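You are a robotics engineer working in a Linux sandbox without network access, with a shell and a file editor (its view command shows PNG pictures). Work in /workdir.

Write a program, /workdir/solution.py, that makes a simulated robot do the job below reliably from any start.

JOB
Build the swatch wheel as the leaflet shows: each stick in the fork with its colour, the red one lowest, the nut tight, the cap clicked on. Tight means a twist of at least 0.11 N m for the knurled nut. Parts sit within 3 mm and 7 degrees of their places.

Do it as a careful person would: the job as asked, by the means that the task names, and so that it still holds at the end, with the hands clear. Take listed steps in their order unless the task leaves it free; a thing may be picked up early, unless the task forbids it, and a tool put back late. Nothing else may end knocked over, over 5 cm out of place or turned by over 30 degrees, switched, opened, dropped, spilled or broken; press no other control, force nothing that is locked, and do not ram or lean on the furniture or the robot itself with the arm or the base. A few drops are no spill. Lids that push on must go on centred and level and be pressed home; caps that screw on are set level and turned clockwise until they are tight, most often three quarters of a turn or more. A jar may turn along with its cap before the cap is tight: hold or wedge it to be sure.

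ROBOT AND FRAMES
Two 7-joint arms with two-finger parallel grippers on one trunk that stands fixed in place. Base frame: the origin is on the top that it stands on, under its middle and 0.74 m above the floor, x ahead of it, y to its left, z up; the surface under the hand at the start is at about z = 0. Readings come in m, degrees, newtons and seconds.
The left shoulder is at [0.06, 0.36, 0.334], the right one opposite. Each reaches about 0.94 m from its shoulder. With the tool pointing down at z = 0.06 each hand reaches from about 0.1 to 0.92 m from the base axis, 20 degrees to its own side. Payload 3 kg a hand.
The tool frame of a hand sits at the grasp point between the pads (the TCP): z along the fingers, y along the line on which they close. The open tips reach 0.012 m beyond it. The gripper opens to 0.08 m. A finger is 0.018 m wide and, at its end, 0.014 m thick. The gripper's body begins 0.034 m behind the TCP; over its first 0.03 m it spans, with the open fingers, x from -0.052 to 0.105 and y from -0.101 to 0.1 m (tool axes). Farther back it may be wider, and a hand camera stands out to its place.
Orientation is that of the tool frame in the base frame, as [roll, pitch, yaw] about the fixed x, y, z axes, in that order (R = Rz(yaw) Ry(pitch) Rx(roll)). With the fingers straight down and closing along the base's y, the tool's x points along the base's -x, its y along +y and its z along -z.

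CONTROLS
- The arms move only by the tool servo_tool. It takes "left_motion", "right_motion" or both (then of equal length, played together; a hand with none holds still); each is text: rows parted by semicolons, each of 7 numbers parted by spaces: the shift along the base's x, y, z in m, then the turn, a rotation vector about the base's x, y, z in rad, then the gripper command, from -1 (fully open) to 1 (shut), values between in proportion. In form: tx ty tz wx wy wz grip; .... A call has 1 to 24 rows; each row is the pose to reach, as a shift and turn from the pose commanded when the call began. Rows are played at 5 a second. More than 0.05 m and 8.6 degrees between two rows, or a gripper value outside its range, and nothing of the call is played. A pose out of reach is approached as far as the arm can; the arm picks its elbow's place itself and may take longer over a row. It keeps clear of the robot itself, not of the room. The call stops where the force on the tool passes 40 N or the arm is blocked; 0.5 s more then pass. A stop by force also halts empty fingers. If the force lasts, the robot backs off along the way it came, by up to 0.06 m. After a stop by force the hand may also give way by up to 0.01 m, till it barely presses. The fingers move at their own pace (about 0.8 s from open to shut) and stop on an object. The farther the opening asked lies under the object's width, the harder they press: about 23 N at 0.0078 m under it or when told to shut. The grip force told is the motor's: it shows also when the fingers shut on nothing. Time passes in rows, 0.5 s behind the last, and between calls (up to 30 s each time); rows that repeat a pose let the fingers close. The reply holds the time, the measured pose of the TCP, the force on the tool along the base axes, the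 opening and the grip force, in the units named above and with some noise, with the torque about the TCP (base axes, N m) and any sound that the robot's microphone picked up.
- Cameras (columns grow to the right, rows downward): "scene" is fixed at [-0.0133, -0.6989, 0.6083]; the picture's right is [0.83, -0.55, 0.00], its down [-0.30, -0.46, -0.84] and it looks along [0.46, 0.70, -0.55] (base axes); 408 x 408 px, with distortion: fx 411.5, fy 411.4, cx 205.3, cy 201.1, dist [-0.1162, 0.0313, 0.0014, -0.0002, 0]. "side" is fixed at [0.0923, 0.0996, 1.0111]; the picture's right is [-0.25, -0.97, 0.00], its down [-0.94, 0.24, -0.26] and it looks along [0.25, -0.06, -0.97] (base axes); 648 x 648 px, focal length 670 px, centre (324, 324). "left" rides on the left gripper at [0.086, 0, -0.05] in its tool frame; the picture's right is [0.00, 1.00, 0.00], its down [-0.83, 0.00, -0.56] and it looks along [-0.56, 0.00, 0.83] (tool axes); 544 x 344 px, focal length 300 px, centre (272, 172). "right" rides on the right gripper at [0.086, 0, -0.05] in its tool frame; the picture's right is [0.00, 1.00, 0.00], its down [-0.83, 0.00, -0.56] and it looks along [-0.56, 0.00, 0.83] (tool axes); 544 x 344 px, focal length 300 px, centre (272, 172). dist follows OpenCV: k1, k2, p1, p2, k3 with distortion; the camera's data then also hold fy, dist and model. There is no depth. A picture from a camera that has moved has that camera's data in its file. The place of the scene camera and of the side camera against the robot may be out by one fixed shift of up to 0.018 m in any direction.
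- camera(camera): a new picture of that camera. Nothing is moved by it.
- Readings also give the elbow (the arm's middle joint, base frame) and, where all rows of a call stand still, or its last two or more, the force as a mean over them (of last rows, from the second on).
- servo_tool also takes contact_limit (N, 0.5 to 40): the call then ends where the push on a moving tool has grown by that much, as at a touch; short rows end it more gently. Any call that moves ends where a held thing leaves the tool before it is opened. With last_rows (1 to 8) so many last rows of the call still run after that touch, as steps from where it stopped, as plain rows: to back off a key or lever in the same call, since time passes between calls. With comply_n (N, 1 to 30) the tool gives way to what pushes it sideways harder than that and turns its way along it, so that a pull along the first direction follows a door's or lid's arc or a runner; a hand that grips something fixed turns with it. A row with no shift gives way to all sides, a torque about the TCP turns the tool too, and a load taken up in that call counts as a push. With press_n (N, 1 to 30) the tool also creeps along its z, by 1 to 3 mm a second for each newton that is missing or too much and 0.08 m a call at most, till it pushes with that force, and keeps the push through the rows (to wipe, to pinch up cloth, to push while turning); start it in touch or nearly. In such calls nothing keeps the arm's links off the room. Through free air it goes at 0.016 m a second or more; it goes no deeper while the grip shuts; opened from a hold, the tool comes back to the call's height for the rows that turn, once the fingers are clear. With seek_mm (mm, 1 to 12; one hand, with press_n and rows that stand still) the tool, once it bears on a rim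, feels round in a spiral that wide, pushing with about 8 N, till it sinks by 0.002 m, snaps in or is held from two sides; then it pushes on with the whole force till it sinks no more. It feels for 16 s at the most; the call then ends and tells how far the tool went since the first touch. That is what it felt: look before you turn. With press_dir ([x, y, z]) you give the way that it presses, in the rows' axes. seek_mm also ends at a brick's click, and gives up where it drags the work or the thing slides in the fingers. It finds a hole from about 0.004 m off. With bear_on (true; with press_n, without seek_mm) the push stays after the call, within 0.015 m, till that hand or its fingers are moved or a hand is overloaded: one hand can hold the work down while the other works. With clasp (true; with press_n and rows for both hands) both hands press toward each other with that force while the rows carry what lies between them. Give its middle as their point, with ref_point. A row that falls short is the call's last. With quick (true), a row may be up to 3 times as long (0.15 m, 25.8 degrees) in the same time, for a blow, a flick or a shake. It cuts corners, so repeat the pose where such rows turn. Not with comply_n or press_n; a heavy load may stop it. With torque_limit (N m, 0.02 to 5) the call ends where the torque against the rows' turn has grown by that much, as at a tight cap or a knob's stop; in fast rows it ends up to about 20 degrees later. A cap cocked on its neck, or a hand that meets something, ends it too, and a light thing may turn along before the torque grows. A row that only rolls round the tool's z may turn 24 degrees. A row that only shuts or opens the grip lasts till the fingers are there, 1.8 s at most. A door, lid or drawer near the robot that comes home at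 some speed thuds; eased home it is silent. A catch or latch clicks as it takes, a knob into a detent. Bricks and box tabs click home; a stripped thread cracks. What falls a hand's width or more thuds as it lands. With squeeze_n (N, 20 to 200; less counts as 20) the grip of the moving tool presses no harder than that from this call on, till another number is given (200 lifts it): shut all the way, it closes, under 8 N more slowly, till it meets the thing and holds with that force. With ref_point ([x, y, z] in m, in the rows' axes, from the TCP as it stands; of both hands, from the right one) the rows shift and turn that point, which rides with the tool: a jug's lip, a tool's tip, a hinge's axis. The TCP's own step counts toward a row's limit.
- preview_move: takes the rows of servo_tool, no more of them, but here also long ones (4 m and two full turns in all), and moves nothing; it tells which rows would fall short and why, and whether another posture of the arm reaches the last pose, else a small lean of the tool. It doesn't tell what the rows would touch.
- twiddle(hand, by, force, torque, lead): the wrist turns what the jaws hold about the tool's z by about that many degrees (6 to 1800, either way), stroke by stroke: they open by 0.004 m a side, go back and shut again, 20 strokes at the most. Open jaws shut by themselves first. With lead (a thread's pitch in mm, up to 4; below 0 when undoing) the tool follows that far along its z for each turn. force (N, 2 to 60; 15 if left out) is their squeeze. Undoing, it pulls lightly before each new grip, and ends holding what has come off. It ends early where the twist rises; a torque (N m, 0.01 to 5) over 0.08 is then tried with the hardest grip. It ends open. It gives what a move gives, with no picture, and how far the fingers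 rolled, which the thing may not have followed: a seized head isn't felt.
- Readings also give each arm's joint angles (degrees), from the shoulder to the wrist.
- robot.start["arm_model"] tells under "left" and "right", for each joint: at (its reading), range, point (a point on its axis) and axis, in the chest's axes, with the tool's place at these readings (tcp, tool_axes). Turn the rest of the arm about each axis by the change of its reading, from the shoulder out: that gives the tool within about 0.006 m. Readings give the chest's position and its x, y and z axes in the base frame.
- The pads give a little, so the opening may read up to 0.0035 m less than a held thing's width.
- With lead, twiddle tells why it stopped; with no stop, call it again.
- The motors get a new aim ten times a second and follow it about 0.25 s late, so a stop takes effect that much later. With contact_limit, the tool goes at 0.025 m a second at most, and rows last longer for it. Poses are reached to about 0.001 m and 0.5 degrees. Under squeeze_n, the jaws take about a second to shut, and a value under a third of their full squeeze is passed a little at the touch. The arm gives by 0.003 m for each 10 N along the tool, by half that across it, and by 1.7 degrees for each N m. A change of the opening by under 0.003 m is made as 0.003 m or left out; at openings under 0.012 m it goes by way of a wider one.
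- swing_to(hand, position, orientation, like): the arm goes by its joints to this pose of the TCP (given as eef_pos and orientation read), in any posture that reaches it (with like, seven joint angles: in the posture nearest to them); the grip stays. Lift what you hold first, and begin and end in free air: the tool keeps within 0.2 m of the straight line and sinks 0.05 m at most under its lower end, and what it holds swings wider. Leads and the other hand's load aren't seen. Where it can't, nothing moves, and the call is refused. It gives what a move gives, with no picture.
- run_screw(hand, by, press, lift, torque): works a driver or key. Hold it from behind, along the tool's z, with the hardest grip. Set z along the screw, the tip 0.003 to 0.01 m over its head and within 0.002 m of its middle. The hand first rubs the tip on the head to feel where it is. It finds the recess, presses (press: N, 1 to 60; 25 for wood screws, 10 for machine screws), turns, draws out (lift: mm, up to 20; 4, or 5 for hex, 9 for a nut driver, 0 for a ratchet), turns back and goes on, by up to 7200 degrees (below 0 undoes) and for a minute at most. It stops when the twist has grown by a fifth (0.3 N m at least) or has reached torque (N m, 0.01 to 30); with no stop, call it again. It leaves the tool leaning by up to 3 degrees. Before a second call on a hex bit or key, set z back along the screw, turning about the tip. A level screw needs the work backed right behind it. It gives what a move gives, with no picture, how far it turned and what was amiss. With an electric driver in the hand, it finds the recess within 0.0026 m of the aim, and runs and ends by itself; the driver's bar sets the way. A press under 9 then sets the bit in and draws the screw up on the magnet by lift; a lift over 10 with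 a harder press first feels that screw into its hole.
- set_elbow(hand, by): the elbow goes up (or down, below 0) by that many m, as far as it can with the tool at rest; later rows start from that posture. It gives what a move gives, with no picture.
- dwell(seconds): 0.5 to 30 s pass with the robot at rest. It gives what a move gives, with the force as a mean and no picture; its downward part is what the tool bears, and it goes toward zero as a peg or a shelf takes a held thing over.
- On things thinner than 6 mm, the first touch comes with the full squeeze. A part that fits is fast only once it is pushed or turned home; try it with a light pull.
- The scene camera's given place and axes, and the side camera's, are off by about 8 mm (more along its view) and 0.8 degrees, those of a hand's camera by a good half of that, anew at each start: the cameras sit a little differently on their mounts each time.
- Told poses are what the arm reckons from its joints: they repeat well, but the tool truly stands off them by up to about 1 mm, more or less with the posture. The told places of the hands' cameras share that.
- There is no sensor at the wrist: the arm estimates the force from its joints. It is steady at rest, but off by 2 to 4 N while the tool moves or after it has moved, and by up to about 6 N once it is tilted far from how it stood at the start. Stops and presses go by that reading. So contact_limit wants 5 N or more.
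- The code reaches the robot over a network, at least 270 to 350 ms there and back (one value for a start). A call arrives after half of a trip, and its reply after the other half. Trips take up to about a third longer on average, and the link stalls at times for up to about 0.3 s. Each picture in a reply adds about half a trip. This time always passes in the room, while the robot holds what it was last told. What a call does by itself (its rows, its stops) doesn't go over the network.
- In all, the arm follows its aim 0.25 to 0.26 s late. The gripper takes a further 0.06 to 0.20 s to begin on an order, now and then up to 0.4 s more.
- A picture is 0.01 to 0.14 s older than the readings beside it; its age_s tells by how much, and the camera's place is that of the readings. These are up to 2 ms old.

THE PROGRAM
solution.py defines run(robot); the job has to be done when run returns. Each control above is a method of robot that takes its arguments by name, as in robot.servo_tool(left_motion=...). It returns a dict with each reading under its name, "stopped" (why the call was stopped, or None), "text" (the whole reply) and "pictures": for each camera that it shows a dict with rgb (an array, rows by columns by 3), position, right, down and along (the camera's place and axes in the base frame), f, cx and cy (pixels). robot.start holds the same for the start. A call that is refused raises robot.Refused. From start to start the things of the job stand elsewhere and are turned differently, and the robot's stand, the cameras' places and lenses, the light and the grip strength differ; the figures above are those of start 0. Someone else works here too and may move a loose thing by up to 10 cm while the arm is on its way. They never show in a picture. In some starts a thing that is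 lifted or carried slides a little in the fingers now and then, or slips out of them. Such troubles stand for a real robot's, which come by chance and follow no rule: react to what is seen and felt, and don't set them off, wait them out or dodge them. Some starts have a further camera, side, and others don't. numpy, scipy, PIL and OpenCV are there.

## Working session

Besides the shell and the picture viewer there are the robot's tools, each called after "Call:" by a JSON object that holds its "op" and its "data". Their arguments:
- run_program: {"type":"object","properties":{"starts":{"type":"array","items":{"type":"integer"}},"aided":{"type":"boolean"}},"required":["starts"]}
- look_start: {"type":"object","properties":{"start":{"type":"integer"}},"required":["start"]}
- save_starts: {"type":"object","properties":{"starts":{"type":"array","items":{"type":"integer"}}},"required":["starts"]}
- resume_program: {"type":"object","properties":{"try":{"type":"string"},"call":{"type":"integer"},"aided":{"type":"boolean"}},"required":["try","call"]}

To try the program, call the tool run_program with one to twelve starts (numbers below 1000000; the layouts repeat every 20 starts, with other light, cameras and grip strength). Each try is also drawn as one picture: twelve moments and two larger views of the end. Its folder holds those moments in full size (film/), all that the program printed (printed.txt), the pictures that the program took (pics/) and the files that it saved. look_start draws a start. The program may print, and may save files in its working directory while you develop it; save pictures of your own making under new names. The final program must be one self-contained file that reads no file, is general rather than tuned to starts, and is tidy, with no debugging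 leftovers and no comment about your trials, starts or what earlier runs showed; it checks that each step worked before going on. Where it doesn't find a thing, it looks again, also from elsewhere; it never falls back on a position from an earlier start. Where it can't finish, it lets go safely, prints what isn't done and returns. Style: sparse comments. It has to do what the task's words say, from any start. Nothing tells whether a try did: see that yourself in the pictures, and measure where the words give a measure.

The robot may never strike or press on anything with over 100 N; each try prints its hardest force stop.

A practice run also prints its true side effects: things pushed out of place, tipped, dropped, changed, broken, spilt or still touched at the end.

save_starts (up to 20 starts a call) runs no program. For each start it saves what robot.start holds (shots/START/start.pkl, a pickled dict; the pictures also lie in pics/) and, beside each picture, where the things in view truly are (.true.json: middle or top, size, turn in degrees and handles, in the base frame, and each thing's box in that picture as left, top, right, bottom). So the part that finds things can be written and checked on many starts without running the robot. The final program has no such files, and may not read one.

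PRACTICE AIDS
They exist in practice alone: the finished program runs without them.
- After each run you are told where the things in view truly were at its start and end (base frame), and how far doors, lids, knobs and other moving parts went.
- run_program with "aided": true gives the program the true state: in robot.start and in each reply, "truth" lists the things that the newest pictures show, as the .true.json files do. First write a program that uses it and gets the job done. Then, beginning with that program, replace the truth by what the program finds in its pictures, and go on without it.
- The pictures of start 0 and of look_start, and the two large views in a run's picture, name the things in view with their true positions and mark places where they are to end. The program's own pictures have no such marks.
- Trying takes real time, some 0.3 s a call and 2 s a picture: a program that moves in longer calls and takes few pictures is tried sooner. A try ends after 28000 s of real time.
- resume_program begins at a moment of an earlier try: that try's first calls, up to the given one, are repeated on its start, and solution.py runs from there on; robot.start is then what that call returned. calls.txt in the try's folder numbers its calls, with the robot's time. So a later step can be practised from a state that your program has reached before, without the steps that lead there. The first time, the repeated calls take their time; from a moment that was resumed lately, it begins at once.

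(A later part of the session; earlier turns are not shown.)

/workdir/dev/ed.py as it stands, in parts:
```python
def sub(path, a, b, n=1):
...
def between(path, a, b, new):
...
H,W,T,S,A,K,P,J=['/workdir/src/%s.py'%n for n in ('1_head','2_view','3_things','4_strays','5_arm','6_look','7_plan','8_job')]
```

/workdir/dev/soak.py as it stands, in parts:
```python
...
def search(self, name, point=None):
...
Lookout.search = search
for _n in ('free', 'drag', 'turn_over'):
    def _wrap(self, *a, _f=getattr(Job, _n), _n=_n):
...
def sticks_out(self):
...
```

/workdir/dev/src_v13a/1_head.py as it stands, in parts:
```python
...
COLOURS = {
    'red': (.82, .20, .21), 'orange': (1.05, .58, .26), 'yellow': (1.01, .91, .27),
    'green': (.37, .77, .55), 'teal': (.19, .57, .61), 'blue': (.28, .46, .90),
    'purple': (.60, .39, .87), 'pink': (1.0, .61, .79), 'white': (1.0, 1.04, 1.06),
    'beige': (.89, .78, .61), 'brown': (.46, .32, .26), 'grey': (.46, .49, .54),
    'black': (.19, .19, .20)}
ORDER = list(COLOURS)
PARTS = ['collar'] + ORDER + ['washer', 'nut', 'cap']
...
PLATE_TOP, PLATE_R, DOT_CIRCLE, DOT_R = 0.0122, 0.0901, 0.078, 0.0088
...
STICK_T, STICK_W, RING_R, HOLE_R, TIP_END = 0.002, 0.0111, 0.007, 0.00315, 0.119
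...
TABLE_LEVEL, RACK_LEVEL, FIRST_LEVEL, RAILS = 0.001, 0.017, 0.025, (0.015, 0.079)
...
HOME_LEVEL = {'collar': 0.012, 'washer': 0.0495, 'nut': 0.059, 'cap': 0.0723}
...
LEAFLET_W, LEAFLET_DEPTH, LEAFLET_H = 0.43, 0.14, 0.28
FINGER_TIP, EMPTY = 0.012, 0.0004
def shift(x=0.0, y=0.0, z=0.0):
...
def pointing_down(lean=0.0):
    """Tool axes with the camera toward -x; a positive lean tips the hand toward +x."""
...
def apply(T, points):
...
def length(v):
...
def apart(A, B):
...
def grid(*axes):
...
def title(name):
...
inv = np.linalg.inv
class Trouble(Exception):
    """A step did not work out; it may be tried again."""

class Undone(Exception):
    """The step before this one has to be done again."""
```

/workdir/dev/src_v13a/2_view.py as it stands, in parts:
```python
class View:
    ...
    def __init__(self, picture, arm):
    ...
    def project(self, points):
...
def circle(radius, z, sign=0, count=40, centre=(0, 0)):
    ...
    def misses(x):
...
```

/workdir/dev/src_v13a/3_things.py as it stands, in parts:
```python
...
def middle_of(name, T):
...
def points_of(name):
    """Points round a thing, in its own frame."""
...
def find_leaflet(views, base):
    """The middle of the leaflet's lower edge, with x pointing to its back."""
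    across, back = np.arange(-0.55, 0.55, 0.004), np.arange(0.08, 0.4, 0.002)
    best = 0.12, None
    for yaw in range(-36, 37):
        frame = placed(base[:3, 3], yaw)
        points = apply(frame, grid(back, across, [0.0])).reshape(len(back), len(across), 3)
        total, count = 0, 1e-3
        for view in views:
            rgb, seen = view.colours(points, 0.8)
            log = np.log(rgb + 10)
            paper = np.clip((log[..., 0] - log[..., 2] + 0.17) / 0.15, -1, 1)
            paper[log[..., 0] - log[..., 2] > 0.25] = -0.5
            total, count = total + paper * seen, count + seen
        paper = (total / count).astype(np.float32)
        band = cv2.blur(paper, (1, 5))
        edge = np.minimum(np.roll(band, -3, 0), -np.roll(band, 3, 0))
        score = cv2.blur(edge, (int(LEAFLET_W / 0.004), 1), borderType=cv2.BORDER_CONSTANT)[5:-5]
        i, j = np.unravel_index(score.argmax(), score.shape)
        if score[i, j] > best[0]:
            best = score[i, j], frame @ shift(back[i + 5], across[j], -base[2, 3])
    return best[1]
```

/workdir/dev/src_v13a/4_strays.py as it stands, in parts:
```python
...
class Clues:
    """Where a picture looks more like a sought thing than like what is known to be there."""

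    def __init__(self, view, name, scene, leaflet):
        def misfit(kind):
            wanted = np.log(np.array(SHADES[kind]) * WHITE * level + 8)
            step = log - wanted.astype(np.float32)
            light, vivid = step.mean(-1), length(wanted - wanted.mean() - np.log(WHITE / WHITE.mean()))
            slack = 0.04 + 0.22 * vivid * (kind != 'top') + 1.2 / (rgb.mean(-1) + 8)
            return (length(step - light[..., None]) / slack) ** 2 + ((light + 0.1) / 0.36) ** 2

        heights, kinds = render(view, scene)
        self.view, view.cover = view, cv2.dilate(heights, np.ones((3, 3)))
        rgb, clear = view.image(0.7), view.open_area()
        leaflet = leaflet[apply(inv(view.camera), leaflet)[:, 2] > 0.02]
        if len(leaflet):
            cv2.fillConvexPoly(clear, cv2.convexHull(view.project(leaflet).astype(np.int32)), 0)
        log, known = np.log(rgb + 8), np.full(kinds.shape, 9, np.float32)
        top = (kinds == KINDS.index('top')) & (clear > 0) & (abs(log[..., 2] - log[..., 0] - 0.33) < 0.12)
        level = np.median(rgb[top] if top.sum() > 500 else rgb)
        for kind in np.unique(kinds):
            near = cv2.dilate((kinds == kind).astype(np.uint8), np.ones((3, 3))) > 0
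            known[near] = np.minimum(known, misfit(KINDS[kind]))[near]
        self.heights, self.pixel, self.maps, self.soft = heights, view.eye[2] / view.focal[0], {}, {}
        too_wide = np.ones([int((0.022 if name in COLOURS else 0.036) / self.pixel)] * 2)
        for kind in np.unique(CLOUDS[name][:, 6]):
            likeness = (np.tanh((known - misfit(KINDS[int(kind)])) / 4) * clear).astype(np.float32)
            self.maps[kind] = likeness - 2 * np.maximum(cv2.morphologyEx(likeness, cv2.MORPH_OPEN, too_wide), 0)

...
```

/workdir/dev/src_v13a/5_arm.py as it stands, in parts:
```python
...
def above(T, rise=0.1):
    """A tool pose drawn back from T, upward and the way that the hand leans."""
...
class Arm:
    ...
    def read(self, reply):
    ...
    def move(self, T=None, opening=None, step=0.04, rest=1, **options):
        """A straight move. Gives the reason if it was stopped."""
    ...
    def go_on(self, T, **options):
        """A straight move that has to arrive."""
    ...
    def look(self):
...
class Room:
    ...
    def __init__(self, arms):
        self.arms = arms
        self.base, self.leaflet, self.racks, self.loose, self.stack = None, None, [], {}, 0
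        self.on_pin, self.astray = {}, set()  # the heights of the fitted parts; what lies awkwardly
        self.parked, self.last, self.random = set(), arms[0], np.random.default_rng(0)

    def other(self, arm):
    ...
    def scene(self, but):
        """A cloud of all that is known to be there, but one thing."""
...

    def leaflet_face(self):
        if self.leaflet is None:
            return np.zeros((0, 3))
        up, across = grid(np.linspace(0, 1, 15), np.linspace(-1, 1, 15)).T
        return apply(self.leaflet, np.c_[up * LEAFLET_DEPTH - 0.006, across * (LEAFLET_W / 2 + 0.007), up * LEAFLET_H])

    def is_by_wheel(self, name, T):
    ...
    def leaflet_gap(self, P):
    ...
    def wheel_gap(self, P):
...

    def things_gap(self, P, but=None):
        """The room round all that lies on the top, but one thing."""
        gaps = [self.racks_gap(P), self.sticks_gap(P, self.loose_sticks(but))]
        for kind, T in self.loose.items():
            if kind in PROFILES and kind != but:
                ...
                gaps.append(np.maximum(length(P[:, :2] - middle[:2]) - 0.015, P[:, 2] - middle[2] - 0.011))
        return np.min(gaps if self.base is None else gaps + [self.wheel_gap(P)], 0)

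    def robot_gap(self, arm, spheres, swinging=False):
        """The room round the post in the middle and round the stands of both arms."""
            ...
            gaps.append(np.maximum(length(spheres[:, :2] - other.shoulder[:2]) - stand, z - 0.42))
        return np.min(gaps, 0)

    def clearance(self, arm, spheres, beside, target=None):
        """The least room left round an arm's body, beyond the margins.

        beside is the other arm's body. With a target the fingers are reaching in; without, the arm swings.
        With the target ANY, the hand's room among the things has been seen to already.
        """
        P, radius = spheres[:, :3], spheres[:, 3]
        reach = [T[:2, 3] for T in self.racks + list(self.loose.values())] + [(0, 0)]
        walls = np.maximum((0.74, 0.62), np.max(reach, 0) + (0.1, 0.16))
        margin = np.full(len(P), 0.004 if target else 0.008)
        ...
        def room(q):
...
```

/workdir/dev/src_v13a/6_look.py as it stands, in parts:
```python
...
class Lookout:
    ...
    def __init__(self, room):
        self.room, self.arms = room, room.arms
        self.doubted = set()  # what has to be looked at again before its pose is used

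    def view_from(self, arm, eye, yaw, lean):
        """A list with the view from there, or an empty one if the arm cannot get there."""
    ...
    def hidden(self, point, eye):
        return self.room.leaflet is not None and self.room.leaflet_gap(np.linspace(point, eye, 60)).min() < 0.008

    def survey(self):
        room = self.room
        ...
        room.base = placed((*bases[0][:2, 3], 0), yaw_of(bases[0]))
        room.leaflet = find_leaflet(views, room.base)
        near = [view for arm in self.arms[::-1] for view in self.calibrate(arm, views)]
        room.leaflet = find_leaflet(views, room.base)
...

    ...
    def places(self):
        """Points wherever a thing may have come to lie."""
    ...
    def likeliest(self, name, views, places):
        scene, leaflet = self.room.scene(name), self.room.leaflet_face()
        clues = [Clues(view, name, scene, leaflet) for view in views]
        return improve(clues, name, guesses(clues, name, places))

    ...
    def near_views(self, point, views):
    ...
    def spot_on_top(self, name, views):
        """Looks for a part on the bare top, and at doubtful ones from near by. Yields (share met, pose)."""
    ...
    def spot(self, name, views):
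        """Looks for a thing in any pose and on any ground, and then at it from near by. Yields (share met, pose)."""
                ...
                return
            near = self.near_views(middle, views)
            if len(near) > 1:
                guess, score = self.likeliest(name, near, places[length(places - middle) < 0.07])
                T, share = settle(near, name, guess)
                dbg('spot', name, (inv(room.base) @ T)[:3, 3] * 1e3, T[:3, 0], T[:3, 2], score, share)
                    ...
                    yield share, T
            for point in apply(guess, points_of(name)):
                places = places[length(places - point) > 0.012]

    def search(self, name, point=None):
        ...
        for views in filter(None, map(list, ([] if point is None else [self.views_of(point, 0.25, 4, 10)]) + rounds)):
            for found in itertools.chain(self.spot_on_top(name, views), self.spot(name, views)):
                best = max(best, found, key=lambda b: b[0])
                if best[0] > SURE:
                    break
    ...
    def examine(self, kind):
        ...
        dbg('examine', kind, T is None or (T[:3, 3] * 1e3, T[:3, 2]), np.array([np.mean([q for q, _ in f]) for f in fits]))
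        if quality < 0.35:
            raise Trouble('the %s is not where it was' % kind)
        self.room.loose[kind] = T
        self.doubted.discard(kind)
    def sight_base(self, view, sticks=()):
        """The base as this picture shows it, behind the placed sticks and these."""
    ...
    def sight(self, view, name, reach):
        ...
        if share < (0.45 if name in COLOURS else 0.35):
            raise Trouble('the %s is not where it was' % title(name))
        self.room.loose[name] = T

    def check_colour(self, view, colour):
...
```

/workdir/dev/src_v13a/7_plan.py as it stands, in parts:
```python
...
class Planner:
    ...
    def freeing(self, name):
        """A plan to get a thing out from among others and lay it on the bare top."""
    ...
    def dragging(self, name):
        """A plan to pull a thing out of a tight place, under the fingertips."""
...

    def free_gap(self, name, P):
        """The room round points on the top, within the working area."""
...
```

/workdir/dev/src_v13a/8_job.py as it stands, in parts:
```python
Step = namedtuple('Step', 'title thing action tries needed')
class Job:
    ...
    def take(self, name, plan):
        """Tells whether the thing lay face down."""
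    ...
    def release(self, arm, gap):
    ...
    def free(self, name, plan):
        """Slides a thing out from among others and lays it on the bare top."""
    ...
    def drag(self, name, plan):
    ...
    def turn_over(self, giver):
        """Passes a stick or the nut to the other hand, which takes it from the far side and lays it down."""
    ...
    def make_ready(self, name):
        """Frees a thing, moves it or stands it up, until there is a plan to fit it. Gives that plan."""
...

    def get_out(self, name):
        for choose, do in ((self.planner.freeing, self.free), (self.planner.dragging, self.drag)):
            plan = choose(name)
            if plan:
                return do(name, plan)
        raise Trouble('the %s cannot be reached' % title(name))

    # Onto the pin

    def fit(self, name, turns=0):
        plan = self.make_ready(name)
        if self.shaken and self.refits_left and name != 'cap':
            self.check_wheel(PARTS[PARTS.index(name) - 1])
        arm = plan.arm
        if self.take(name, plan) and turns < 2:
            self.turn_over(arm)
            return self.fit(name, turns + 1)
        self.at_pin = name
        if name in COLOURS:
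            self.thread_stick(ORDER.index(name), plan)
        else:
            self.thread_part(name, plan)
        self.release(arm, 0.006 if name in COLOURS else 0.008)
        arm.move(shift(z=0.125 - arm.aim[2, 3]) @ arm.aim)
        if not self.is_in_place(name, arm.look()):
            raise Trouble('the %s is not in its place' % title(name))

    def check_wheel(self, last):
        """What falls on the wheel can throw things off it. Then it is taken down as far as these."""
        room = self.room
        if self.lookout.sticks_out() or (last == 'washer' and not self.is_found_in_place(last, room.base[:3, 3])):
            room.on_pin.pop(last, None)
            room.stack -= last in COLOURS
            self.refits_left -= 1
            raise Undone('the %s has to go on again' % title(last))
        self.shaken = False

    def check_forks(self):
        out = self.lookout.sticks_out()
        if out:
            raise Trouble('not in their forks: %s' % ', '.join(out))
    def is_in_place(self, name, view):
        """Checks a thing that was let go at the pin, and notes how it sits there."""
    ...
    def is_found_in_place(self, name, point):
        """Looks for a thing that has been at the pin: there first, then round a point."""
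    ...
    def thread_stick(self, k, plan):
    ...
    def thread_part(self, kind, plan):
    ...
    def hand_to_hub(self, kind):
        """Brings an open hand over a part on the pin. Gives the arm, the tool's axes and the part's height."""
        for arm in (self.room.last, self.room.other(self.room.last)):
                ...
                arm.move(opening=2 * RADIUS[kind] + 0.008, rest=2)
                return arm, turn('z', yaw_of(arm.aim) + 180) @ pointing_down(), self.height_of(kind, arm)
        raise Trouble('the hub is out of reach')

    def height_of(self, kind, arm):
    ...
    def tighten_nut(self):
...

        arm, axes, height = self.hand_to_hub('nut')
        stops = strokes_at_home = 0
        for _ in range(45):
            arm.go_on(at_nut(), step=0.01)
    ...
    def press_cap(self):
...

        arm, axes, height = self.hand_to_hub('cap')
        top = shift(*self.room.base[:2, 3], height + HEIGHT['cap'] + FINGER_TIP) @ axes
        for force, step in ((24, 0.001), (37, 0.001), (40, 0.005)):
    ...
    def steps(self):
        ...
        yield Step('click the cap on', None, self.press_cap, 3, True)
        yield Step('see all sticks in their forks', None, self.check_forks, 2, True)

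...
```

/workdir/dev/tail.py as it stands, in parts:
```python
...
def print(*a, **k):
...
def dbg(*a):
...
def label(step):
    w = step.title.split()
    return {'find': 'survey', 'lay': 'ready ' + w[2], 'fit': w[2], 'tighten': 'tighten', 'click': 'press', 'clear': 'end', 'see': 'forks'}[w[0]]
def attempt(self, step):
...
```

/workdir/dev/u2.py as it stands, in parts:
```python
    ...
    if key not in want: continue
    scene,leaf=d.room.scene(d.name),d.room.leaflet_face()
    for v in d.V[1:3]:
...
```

```bash
cd /workdir/dev; cat ed.py; grep -n "def circle" -A8 ../src/2_view.py; cat > e1.py <<'EOF'
from ed import *
sub(A,'''    def leaflet_face(self):
        if self.leaflet is None:
            return np.zeros((0, 3))
        up, across = grid(np.linspace(0, 1, 15), np.linspace(-1, 1, 15)).T
        return apply(self.leaflet, np.c_[up * LEAFLET_DEPTH - 0.006, across * (LEAFLET_W / 2 + 0.007), up * LEAFLET_H])
''','''    def screens(self):
        """Points round each of the big things that hide the top: the post, the arms' stands and the leaflet."""
        def column(x, y, radius, height):
            return np.vstack([circle(radius, z)[:, :3] for z in np.linspace(0, height, 9)]) + (x, y, 0)

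        up, across = grid(np.linspace(0, 1, 15), np.linspace(-1, 1, 15)).T
        face = np.c_[up * LEAFLET_DEPTH - 0.006, across * (LEAFLET_W / 2 + 0.007), up * LEAFLET_H]
        return ([column(0, 0, 0.056, 0.12)] + [column(*arm.shoulder[:2], 0.092, 0.33) for arm in self.arms] +
                ([] if self.leaflet is None else [apply(self.leaflet, face)]))
''')
sub(S,'def __init__(self, view, name, scene, leaflet):','def __init__(self, view, name, scene, screens):')
sub(S,'''        leaflet = leaflet[apply(inv(view.camera), leaflet)[:, 2] > 0.02]
        if len(leaflet):
            cv2.fillConvexPoly(clear, cv2.convexHull(view.project(leaflet).astype(np.int32)), 0)
''','''        for screen in filter(len, (P[apply(inv(view.camera), P)[:, 2] > 0.02] for P in screens)):
            cv2.fillConvexPoly(clear, cv2.convexHull(view.project(screen).astype(np.int32)), 0)
''')
sub(K,'''        scene, leaflet = self.room.scene(name), self.room.leaflet_face()
        clues = [Clues(view, name, scene, leaflet) for view in views]
''','''        scene, screens = self.room.scene(name), self.room.screens()
        clues = [Clues(view, name, scene, screens) for view in views]
''')
sub(K,'''        return self.room.leaflet is not None and self.room.leaflet_gap(np.linspace(point, eye, 60)).min() < 0.008
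''','''        room, line = self.room, np.linspace(point, eye, 60)
        return (room.robot_gap(room.last, np.c_[line, np.zeros(60)]).min() < -0.025 or
                (room.leaflet is not None and room.leaflet_gap(line).min() < 0.008))
''')
sub(K,'''            near = self.near_views(middle, views)
            if len(near) > 1:
                guess, score = self.likeliest(name, near, places[length(places - middle) < 0.07])
''','''            near, tried = self.near_views(middle, views), apply(guess, points_of(name))
            if len(near) > 1:
                guess, score = self.likeliest(name, near, places[length(places - middle) < 0.07])
''')
sub(K,'''            for point in apply(guess, points_of(name)):
''','''            for point in np.vstack([tried, apply(guess, points_of(name))]):
''')
sub(K,'''            for found in itertools.chain(self.spot_on_top(name, views), self.spot(name, views)):
                best = max(best, found, key=lambda b: b[0])
''','''            for share, T in itertools.chain(self.spot_on_top(name, views), self.spot(name, views)):
                share -= 0.15 * sum(thing == name and length(middle_of(name, T) - P) < 0.015 for thing, P in self.misses)
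                best = max(best, (share, T), key=lambda b: b[0])
''')
sub(K,'''        self.doubted = set()  # what has to be looked at again before its pose is used
''','''        self.doubted = set()  # what has to be looked at again before its pose is used
        self.misses = []  # things, and the places where a close look did not find them
''')
sub(K,'''        if quality < 0.35:
            raise Trouble('the %s is not where it was' % kind)
''','''        if quality < 0.35:
            raise self.missing(kind)
''')
sub(K,'''            raise Trouble('the %s is not where it was' % title(name))
        self.room.loose[name] = T
''','''            raise self.missing(name)
        self.room.loose[name] = T

    def missing(self, name):
        self.misses.append((name, middle_of(name, self.room.loose[name])))
        return Trouble('the %s is not where it was' % title(name))
''')
EOF
python3 e1.py; sed -i 's/leaflet_face()/screens()/' u1.py u2.py; export OMP_NUM_THREADS=1; python3 u1.py collar | cut -c1-90
```

```text
def sub(path, a, b, n=1):
    s=open(path).read(); assert s.count(a)>=1, (path,a); open(path,'w').write(s.replace(a,b) if n==0 else s.replace(a,b,n))
def between(path, a, b, new):
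    s=open(path).read(); i=s.index(a); j=s.index(b,i) if b else len(s); open(path,'w').write(s[:i]+new+s[j:])
H,W,T,S,A,K,P,J=['/workdir/src/%s.py'%n for n in ('1_head','2_view','3_things','4_strays','5_arm','6_look','7_plan','8_job')]
85:def circle(radius, z, sign=0, count=40, centre=(0, 0)):
86-    a = (np.arange(count) + 0.5) * 2 * np.pi / count
87-    c, s, zero = np.cos(a), np.sin(a), np.zeros(count)
88-    return np.c_[centre[0] + radius * c, centre[1] + radius * s, zero + z, -s, c, zero, zero + sign]
89-
90-
91-def rim(radius, low, high, eye, sign=0, count=40, bore=False):
92-    """The edge of a flat disc, or of a bore in it, as it shows against what lies behind."""
93-    rows = circle(radius, high, sign, count)
326/1 collar r219 z9 true 24 (err 28) other 26 [ 311. -195.    6.] BAD
326/2 collar r255 z6 true 43 (err 17) other 0 [527. 278.   7.] 
326/3 collar r163 z6 true 153 (err 4) other 0 [ 539. -490.   19.] 
327/1 collar r233 z6 true 0 (err 27) other 137 [211.  71.   7.] BAD
327/2 collar r210 z9 true 7 (err 21) other 0 [ 536. -538.   22.] 
327/3 collar r144 z9 true 180 (err 17) other 134 [229. -10.  -6.] 
328/1 collar r30 z18 true 100 (err 6) other 3 [305. -71.   2.] 
328/1 collar r194 z6 true 56 (err 3) other 4 [346. 187.  22.] 
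328/2 collar r138 z9 true 5 (err 23) other 3 [307. -76.   3.] 
328/3 collar r288 z9 true -25 (err 6) other 4 [358. 285.   4.] BAD
329/1 collar r28 z21 true 80 (err 3) other 3 [ 250. -353.    8.] 
330/1 collar r363 z9 true 2 (err 20) other 0 [587. -97.   4.] 
330/2 collar r219 z9 true 26 (err 3) other 47 [380. -37.  79.] BAD
330/3 collar r38 z18 true 153 (err 7) other 10 [ 234. -261.   24.] 
330/3 collar r203 z6 true 170 (err 4) other 112 [437. -25.  68.] 
331/1 collar r100 z9 true 94 (err 5) other 34 [483. 175.  17.] 
331/1 collar r193 z9 true 37 (err 3) other 26 [478. 177.  19.] 
331/2 collar r31 z21 true 104 (err 7) other 8 [ 409. -276.   -8.] 
331/2 collar r195 z9 true 41 (err 5) other 17 [472. 175.  23.] 
331/3 collar r99 z11 true 69 (err 11) other 3 [ 333. -120.    2.] 
331/3 collar r106 z6 true 133 (err 4) other 18 [482. 174.  15.] 
332/1 collar r21 z21 true 98 (err 8) other 91 [372.  20.  28.] 
332/1 collar r201 z9 true 72 (err 1) other 66 [-30. 304.  14.] 
332/2 collar r122 z9 true 41 (err 2) other 18 [505. 259.  21.] 
332/3 collar r200 z6 true 175 (err 3) other 10 [ 347. -283.   19.] 
333/1 collar r371 z6 true 0 (err 31) other 0 [324. 202.  77.] BAD
```

```bash
cd /workdir; python3 - <<'EOF'
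import re,glob
rows=[]
for f in sorted(glob.glob('runs/06[56]*/dbg.txt')):
    L=open(f).read().split('\n')
    for i,l in enumerate(L):
        m=re.match(r'\[\d+\] REACH (\w+) \w+ ([\d.]+) lean (\S+) w ([\d.]+)',l)
        if m and float(m[4])>0:
            nxt=next((x for x in L[i+1:] if 'Setback' in x or 'TRUTH' in x),'')
            rows.append((float(m[2]),m[1],'X' if 'Setback' in nxt else '.'))
rows.sort(); print(' '.join('%.1f%s%s'%(c,n[:2] if n in('collar','washer','nut','cap') else '',o) for c,n,o in rows))
EOF
cd dev; cat > e2.py <<'EOF'
from ed import *
sub(H,'''class Undone(Exception):''','''class Caged(Trouble):
    """The placed sticks bar the way to a thing."""


class Undone(Exception):''')
sub(A,'''    def things_gap(self, P, but=None):
        """The room round all that lies on the top, but one thing."""
''','''    def loose_gap(self, P, but=None):
        """The room round the racks and all loose things but one."""
''')
sub(A,'''        return np.min(gaps if self.base is None else gaps + [self.wheel_gap(P)], 0)
''','''        return np.min(gaps, 0)

    def things_gap(self, P, but=None):
        return np.minimum(self.loose_gap(P, but), np.inf if self.base is None else self.wheel_gap(P))

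    def wheel_can_slide(self, way, but=None):
        path = self.base[:3, 3] + np.linspace(0.25, 1, 4)[:, None] * way
        rim, tips = (np.vstack([circle(radius, z, count=120)[:, :3] + at for at in path])
                     for radius, z in ((PLATE_R, 0.004), (TIP_END, FIRST_LEVEL)))
        return length(way) < 0.05 and self.loose_gap(rim, but).min() > 0 and self.leaflet_gap(tips).min() > 0.01
''')
sub(A,'''        self.on_pin, self.astray = {}, set()  # the heights of the fitted parts; what lies awkwardly
''','''        self.on_pin, self.astray = {}, set()  # the heights of the fitted parts; what lies awkwardly
        self.base_place = None  # where the base stood at first
''')
sub(K,'''        room.leaflet = find_leaflet(views, room.base)
        dbg('leaflet\'''','''        room.leaflet, room.base_place = find_leaflet(views, room.base), room.base[:3, 3].copy()
        dbg('leaflet\'''')
sub(P,'''    def free_gap(self, name, P):''','''    def making_way(self, name):
        """A shift of the whole wheel away from a thing that lies on the top beside it, or None."""
        room, thing = self.room, self.room.loose[name]
        away = (room.base[:3, 3] - middle_of(name, thing)) * (1, 1, 0)
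        if length(away) < PLATE_R or not room.is_by_wheel(name, thing):
            return None
        ways = circle(0.04, 0, count=24)[:, :3] + room.base_place - room.base[:3, 3]
        return max((way for way in ways if way @ away > 0.015 * length(away) and room.wheel_can_slide(way, name)),
                   key=away.dot, default=None)

    def free_gap(self, name, P):''')
between(J,'    def get_out(self, name):','    def check_forks(self):','''    def get_out(self, name):
        room, thing = self.room, self.room.loose[name]
        plan, way = self.planner.freeing(name), self.planner.making_way(name)
        if way is not None and not (plan and plan.cost < 7):
            self.slide_wheel(way)
            self.lookout.search(name, middle_of(name, thing))
        elif plan:
            self.free(name, plan)
        elif plan := self.planner.dragging(name):
            self.drag(name, plan)
        else:
            caged = room.stack and room.is_by_wheel(name, thing) and apart(thing, room.base) > 0.005
            raise (Caged if caged else Trouble)('the %s cannot be reached' % title(name))

    def slide_wheel(self, way):
        """By the nut, or by the pin while that is bare."""
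        room = self.room
        arm, axes = self.hand_to_hub('nut')
        T = shift(*self.lookout.sight_base(arm.look())[:2, 3], HOME_LEVEL['nut'] + FINGER_TIP + 0.004) @ axes
        arm.go_on(above(T, 0.035))
        arm.go_on(T, step=0.004, contact_limit=8)
        arm.move(opening=0.0)
        arm.move(shift(*way) @ T, step=0.003, rest=2, contact_limit=20)
        room.base = shift(*(arm.aim - T)[:2, 3]) @ room.base
        self.release(arm, 0.008)
        arm.move(above(arm.aim, 0.05))
        self.lookout.sight_base(arm.look())

    def put_base_back(self):
        way = self.room.base_place - self.room.base[:3, 3]
        dbg('drift', way * 1e3)
        if length(way) > 0.002 and self.room.wheel_can_slide(way):
            self.slide_wheel(way)

    # Onto the pin

    def fit(self, name, turns=0):
        if self.shaken and self.refits_left and name != 'cap':
            self.check_wheel(name)
        plan = self.make_ready(name)
        arm = plan.arm
        if self.take(name, plan) and turns < 2:
            self.turn_over(arm)
            return self.fit(name, turns + 1)
        self.at_pin = name
        if name in COLOURS:
            self.thread_stick(ORDER.index(name), plan)
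        else:
            self.thread_part(name, plan)
        self.release(arm, 0.006 if name in COLOURS else 0.008)
        arm.move(shift(z=0.125 - arm.aim[2, 3]) @ arm.aim)
        if not self.is_in_place(name, arm.look()):
            raise Trouble('the %s is not in its place' % title(name))

    def check_wheel(self, name):
        """What falls on the wheel can throw things off it or get caged in it. Then it is taken down that far."""
        room, last = self.room, PARTS[PARTS.index(name) - 1]
        if (not self.clear_strays(name) or self.lookout.sticks_out() or
                (last == 'washer' and not self.is_found_in_place(last, room.base[:3, 3]))):
            room.on_pin.pop(last, None)
            room.stack -= last in COLOURS
            self.refits_left -= 1
            raise Undone('the %s has to go on again' % title(last))
        self.shaken = False

    def clear_strays(self, first):
        """Lays a thing ready, and then all that lie awkwardly. Tells whether none of them is caged."""
        room = self.room
        for name in [first] + sorted(room.astray - {first}):
            if name != first and name in room.loose:
                self.lookout.search(name, middle_of(name, room.loose[name]))
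            try:
                self.make_ready(name)
            except Caged:
                if name == first and self.setbacks < 2:
                    raise
                return False
        return True

''')
sub(J,'''        """Brings an open hand over a part on the pin. Gives the arm, the tool's axes and the part's height."""''','''        """Brings an open hand over a part on the pin. Gives the arm and the tool's axes."""''')
sub(J,''' @ pointing_down(), self.height_of(kind, arm)
''',''' @ pointing_down()
''')
sub(J,'''        arm, axes, height = self.hand_to_hub('nut')
        stops = strokes_at_home = 0
''','''        arm, axes = self.hand_to_hub('nut')
        height, stops, strokes_at_home = self.height_of('nut', arm), 0, 0
''')
sub(J,'''        arm, axes, height = self.hand_to_hub('cap')
''','''        arm, axes = self.hand_to_hub('cap')
        height = self.height_of('cap', arm)
''')
sub(J,'''        yield Step('see all sticks''','''        yield Step('put the base back', None, self.put_base_back, 2, False)
        yield Step('see all sticks''')
sub('/workdir/dev/tail.py',"'see': 'forks'","'see': 'forks', 'put': 'back'")
sub('/workdir/dev/soak.py',"('free', 'drag', 'turn_over')","('free', 'drag', 'turn_over', 'slide_wheel')")
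EOF
python3 e2.py; cd ..; dev/build.sh final; python3 dev/lint.py; cat dev/sk.sh; cat dev/mk.sh
```

```text
0.1wa. 0.2wa. 0.2wa. 0.2ca. 0.4co. 0.4. 0.5. 0.5nu. 0.6co. 0.6wa. 0.6. 0.6. 0.6co. 0.6. 0.6co. 0.7ca. 0.8. 0.8nu. 0.9. 0.9X 0.9. 0.9co. 1.0. 1.0co. 1.0. 1.1co. 1.1. 1.2. 1.2. 1.3. 1.3co. 1.4wa. 1.4. 1.4. 1.4coX 1.5co. 1.5. 1.5. 1.5. 1.6. 1.6co. 1.7. 1.7nu. 1.7. 1.7nu. 1.8co. 1.8wa. 2.0. 2.0nu. 2.1wa. 2.2. 2.2. 2.2. 2.3wa. 2.3. 2.3. 2.4co. 2.5. 2.5. 2.5caX 2.5wa. 2.6nu. 2.6nu. 2.6nu. 2.7caX 2.8. 2.9. 2.9. 2.9wa. 2.9caX 3.0. 3.0. 3.1. 3.1coX 3.1. 3.1. 3.2. 3.2nu. 3.4. 3.5. 3.5. 3.6caX 3.6. 3.7caX 3.7. 3.7nu. 3.7nu. 3.7. 3.7. 3.7. 3.8caX 3.9nu. 4.2. 4.3. 4.5X 4.6nu. 4.6. 4.7. 4.7. 4.8. 4.9wa. 5.1. 5.3wa. 5.4. 5.4. 5.5. 5.7. 5.8. 6.0. 6.9ca. 7.1. 7.1. 9.2.
2477 solution.py
undefined set()
unused {'_', '__init__'} set()
unknown attrs set()
long []
#!/bin/bash
# sk.sh "SETTINGS" [RUN LABEL] : soak build
cd /workdir; dev/build.sh "$2" "$3"; echo -e "$1" >> solution.py; cat dev/soak.py >> solution.py; python3 -m py_compile solution.py
#!/bin/bash
# mk.sh RUN LABEL POST : resume build with POST appended after the tail
cd /workdir; dev/build.sh "$1" "$2"; [ -n "$3" ] && cat $3 >> solution.py; python3 -m py_compile solution.py
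```

```bash
cd /workdir; grep -n "REACH cap" runs/06[456]*/dbg.txt | cut -c1-190; grep -h "cap" runs/06[456]*/printed.txt | grep "^D" | cut -c1-260
```

```text
runs/064_start311/dbg.txt:1180:[818] REACH cap left 0.29 lean 0 w 0.0159 0.0259 [ 0.16  0.42 16.99] False [ 0.  0. -0.]
runs/065_start312/dbg.txt:2105:[1571] REACH cap left 6.86 lean 38 w 0.0226 0.0326 [ -7.4  -10.09  13.1 ] True [  1.65 -19.63  25.22]
runs/065_start313/dbg.txt:2358:[1791] REACH cap left 2.69 lean -12 w 0.0154 0.0254 [-10.09   0.02  14.41] False [-1.04 -3.86  0.  ]
runs/065_start313/dbg.txt:2408:[1832] REACH cap right 2.51 lean 12 w 0.0154 0.0254 [-10.31   0.08  13.86] False [ 0.  0. -0.]
runs/065_start313/dbg.txt:2461:[1876] REACH cap left 2.9 lean 12 w 0.0154 0.0254 [-10.02  -0.    14.57] False [-0.   -3.91  0.83]
runs/065_start313/dbg.txt:2510:[1916] REACH cap left 3.77 lean 25 w 0.0154 0.0254 [-10.27  -0.07  13.93] False [-1.04 -3.86  0.  ]
runs/065_start313/dbg.txt:2556:[1953] REACH cap right 3.66 lean -12 w 0.0154 0.0254 [-9.33  0.09 15.38] False [ 0. -4.  0.]
runs/065_start313/dbg.txt:2605:[1993] REACH cap right 3.62 lean 25 w 0.0154 0.0254 [-9.48  0.04 12.84] False [ 0.   -3.91  0.83]
runs/065_start325/dbg.txt:2366:[1800] REACH cap left 0.66 lean -12 w 0.0155 0.0255 [-1.6   0.28 20.88] False [0. 0. 0.]
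runs/066_start327/dbg.txt:2219:[1654] REACH cap left 2.54 lean 25 w 0.0 0.0 [-2.    1.26 34.68] False [-11.09 -84.27  -0.  ]
runs/066_start330/dbg.txt:2791:[2119] REACH cap right 0.2 lean 0 w 0.0157 0.0257 [-0.05  0.45 19.99] False [0. 0. 0.]
D1 cap [?] slip [?] OK
D2 cap [?] F [?] OK
D3 cap [?] OK
D10 cap [?] touch [?] touch [?] touch [?] touch [?] touch [?] touch FAIL
D12 cap [?] F touch [?] F touch [?] F touch [?] F touch [?] F touch [?] F touch FAIL
D11 cap [?] unreach [?] unreach [?] unreach [?] unreach [?] unreach [?] unreach FAIL
D12 cap [?] D [?] OK
D12 cap [?] unreach [?] unreach [?] unreach [?] unreach [?] unreach [?] unreach FAIL
```

```bash
cd /workdir; sed -n 2352,2372p runs/065_start313/dbg.txt | cut -c1-200; grep -l "^D1[01] cap.*FAIL" runs/06[456]*/printed.txt; f=$(grep -l "^D10 cap.*FAIL" runs/06[456]*/printed.txt); grep -n -A45 "STEP drop10" ${f%printed.txt}dbg.txt | grep -vE "^\S+\s+[lr] \[|view" | cut -c1-200 | head; grep -n -B6 -m1 "Setback.*force" <(sed -n '/STEP drop10/,$p' ${f%printed.txt}dbg.txt) | cut -c1-200;  f=$(grep -l "^D11 cap.*FAIL" runs/06[456]*/printed.txt); grep -E "spot cap|blob cap" ${f%printed.txt}dbg.txt | tail -2; cat runs/065_start313/printed.txt | cut -c1-200
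```

```text
[1788]   l [ 398.7 -123.2  120.2] w 0.0799 F [-2.8 -2.4 -0.6] q [ 49.9  24.6   3.7 119.5  14.4  35.3  86.5] 
[1789]   l [ 375.4 -152.4   93.5] w 0.0799 F [ 0.2 -1.9 -1.8] q [ 61.6  30.4  -1.7 113.4 -13.7  39.6 -64.2] 
[1790]   l [ 375.5 -152.4   93.6] w 0.0799 F [ 0.2 -1.9 -1.7] q [ 61.6  30.3  -1.7 113.4 -13.6  39.6 -64.1] 
[1791] view 375 view_from
[1791] spot cap [-62.49 178.32  14.69] [-0.01  0.07 -1.  ] [ 0.22 -0.97 -0.07] 183.088 0.9301
[1791] TRUTH [?]
[1791] REACH cap left 2.69 lean -12 w 0.0154 0.0254 [-10.09   0.02  14.41] False [-1.04 -3.86  0.  ]
[1792]   l [ 372.8 -154.6  120.1] w 0.0799 F [-0.7 -1.6 -0.8] q [ 61.5  27.4  -1.1 113.5 -13.3  42.5 -64.4] 
[1793]   l [ 379.8 -119.8  142.9] w 0.0799 F [-0.5 -2.7 -0.9] q [ 56.7  17.9  -0.2 129.6  11.7  21.8 -30.8] 
[1794]   l [ 379.8 -119.8  142.7] w 0.0253 F [-0.8 -2.6 -0.9] q [ 56.7  18.   -0.2 129.5  11.6  21.9 -31. ] 
[1795]   l [ 383.3 -132.8   72.7] w 0.0253 F [-1.1 -2.1  0.3] q [ 55.4  28.9   1.9 125.5  12.7  14.9 -32.1] 
[1796]   l [ 385.2 -141.7   29.4] w 0.0252 F [-2.8  0.8  2.7] q [ 55.   36.    2.7 121.9  12.6  11.3 -32.1] 
[1797]   l [ 385.4 -141.6   29.5] w 0.0253 F [-2.   0.2 -0.3] q [ 54.9  36.    2.7 121.9  12.5  11.4 -32.1] stopped in row 3 (left hand): the force on the tool changed by as much as was asked; the com
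[1798]   l [ 385.4 -141.6   29.5] w 0.0253 F [-1.9 -0.2 -0.8] q [ 54.9  36.    2.8 121.9  12.5  11.4 -32.2] 
[1799]   l [ 385.2 -141.6   30.1] w 0.0127 F [-1.6 -0.8 -0.2] q [ 54.9  35.9   2.8 121.9  12.5  11.4 -32.1] 
[1800]   l [ 385.2 -142.    30.1] w 0.0127 F [-1.6 -0.4 -0.8] q [ 55.   35.9   2.8 121.9  12.5  11.4 -32. ] stopped in row 3 (left hand): the force on the tool changed by as much as was asked; the com
[1801]   l [ 385.2 -142.    30. ] w 0.0258 F [-1.3 -0.5 -1.9] q [ 54.9  35.9   2.8 121.9  12.5  11.4 -32. ] 
[1802]   l [ 383.1 -131.6   78.4] w 0.0258 F [-2.3 -1.6 -1.1] q [ 54.4  27.9   2.7 126.3  12.   14.5 -31.6] 
[1803]   l [ 380.5 -118.4  148.9] w 0.0258 F [-1.  -3.2 -0.8] q [ 54.2  17.    2.  130.   10.3  21.8 -30.2] 
[1803] >> Setback the left hand did not get through: stopped in row 3 (left hand): the force on the tool changed by as much as was asked; the commanded pose now lies on the row's line, as far along as
[1804]   l [329.1  43.5 134.1] w 0.0258 F [-1.4 -2.8  0.1] q [ 55.2   3.4  -5.7 146.7   1.8  39.8   3. ] 
runs/065_start312/printed.txt
runs/065_start314/printed.txt
2196:[1651] ==== STEP drop10 cap
2197-[1651] SOAK D9 cap [?] F [?] OK
2203-[1656] base [369.85   0.36  -0.13] [-0.   -0.   -0.03] 0.9538
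2204-[1656] on pin cap 80.1409 0.2693
2208-[1659] base [369.77   0.63  -0.25] [ 0.01  0.   -0.02] 0.9542
2209-[1659] on pin cap 81.1253 0.2765
2222-[1671] TRUTH [?]
2237-[1685] examine cap (array([ 420.47, -142.59,    0.2 ]), array([-0.,  0.,  1.])) [0.86 0.47 0.4  0.87 0.43 0.44 0.86 0.47 0.39]
2238-[1685] PLAN cap right 1.5 lean 0 [ 0.  0. 14.] False [ 31.07   4.5   -0.   152.52   0.    22.99 -88.93] [ 49.33   9.68   0.   142.38   0.    27.94  49.33]
47-[1689] view 374 take
48-[1689] part cap [ 420.76 -142.57    0.23] [0.3  0.02 0.03] 0.8601
49-[1690]   r [ 420.2 -142.9   38.9] w 0.0296 F [ 2.6  0.3 -1.1] q [ 24.2  18.7   5.  150.4  -8.4  11.  -82.7] 
50-[1691] view 375 take
51-[1691] part cap [ 420.61 -142.      0.07] [-0.15  0.57 -0.16] 0.9022
52-[1692]   r [ 420.6 -142.    18.3] w 0.0296 F [1.6 1.4 0.3] q [ 25.5  22.7   3.6 149.2  -9.6   8.2 -81.6] stopped in row 9 (right hand): the force on the tool changed by as much as was asked; the co
53:[1692] >> Setback the right hand did not get through: stopped in row 9 (right hand): the force on the tool changed by as much as was asked; the commanded pose now lies on the row's line, as far alo
[1532] spot cap [-16.13  70.74  20.37] [ 0.05  0.02 -1.  ] [-0.93 -0.36 -0.05] 162.6755 0.7817
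[1562] spot cap [-15.63  70.19  21.26] [ 0.07  0.04 -1.  ] [-0.9  -0.42 -0.08] 161.8511 0.7822
D2 collar [r159 k3.5 z9 t90] [r159 k3.5 z9 t90] D [r172 k3.6 z6 t180] OK
D3 red [r40 k2.9 z29 t19] F moved OK
D8 washer [r111 k1.3 z4 t0] D [r185 k0.9 z4 t0] OK
D10 nut [r155 k10.1 z6 t0] [r40 k8.0 z47 t172] F [r40 k8.0 z47 t172 err226] the right arm cannot swing there: it found no way  [r155 k10.1 z6 t0] the right arm cannot swing there: it found no way  [r1
D12 cap [?] F touch [?] F touch [?] F touch [?] F touch [?] F touch [?] F touch FAIL
Not done: fit the cap, click the cap on.
calls 2003 views 421 cpu 569
```

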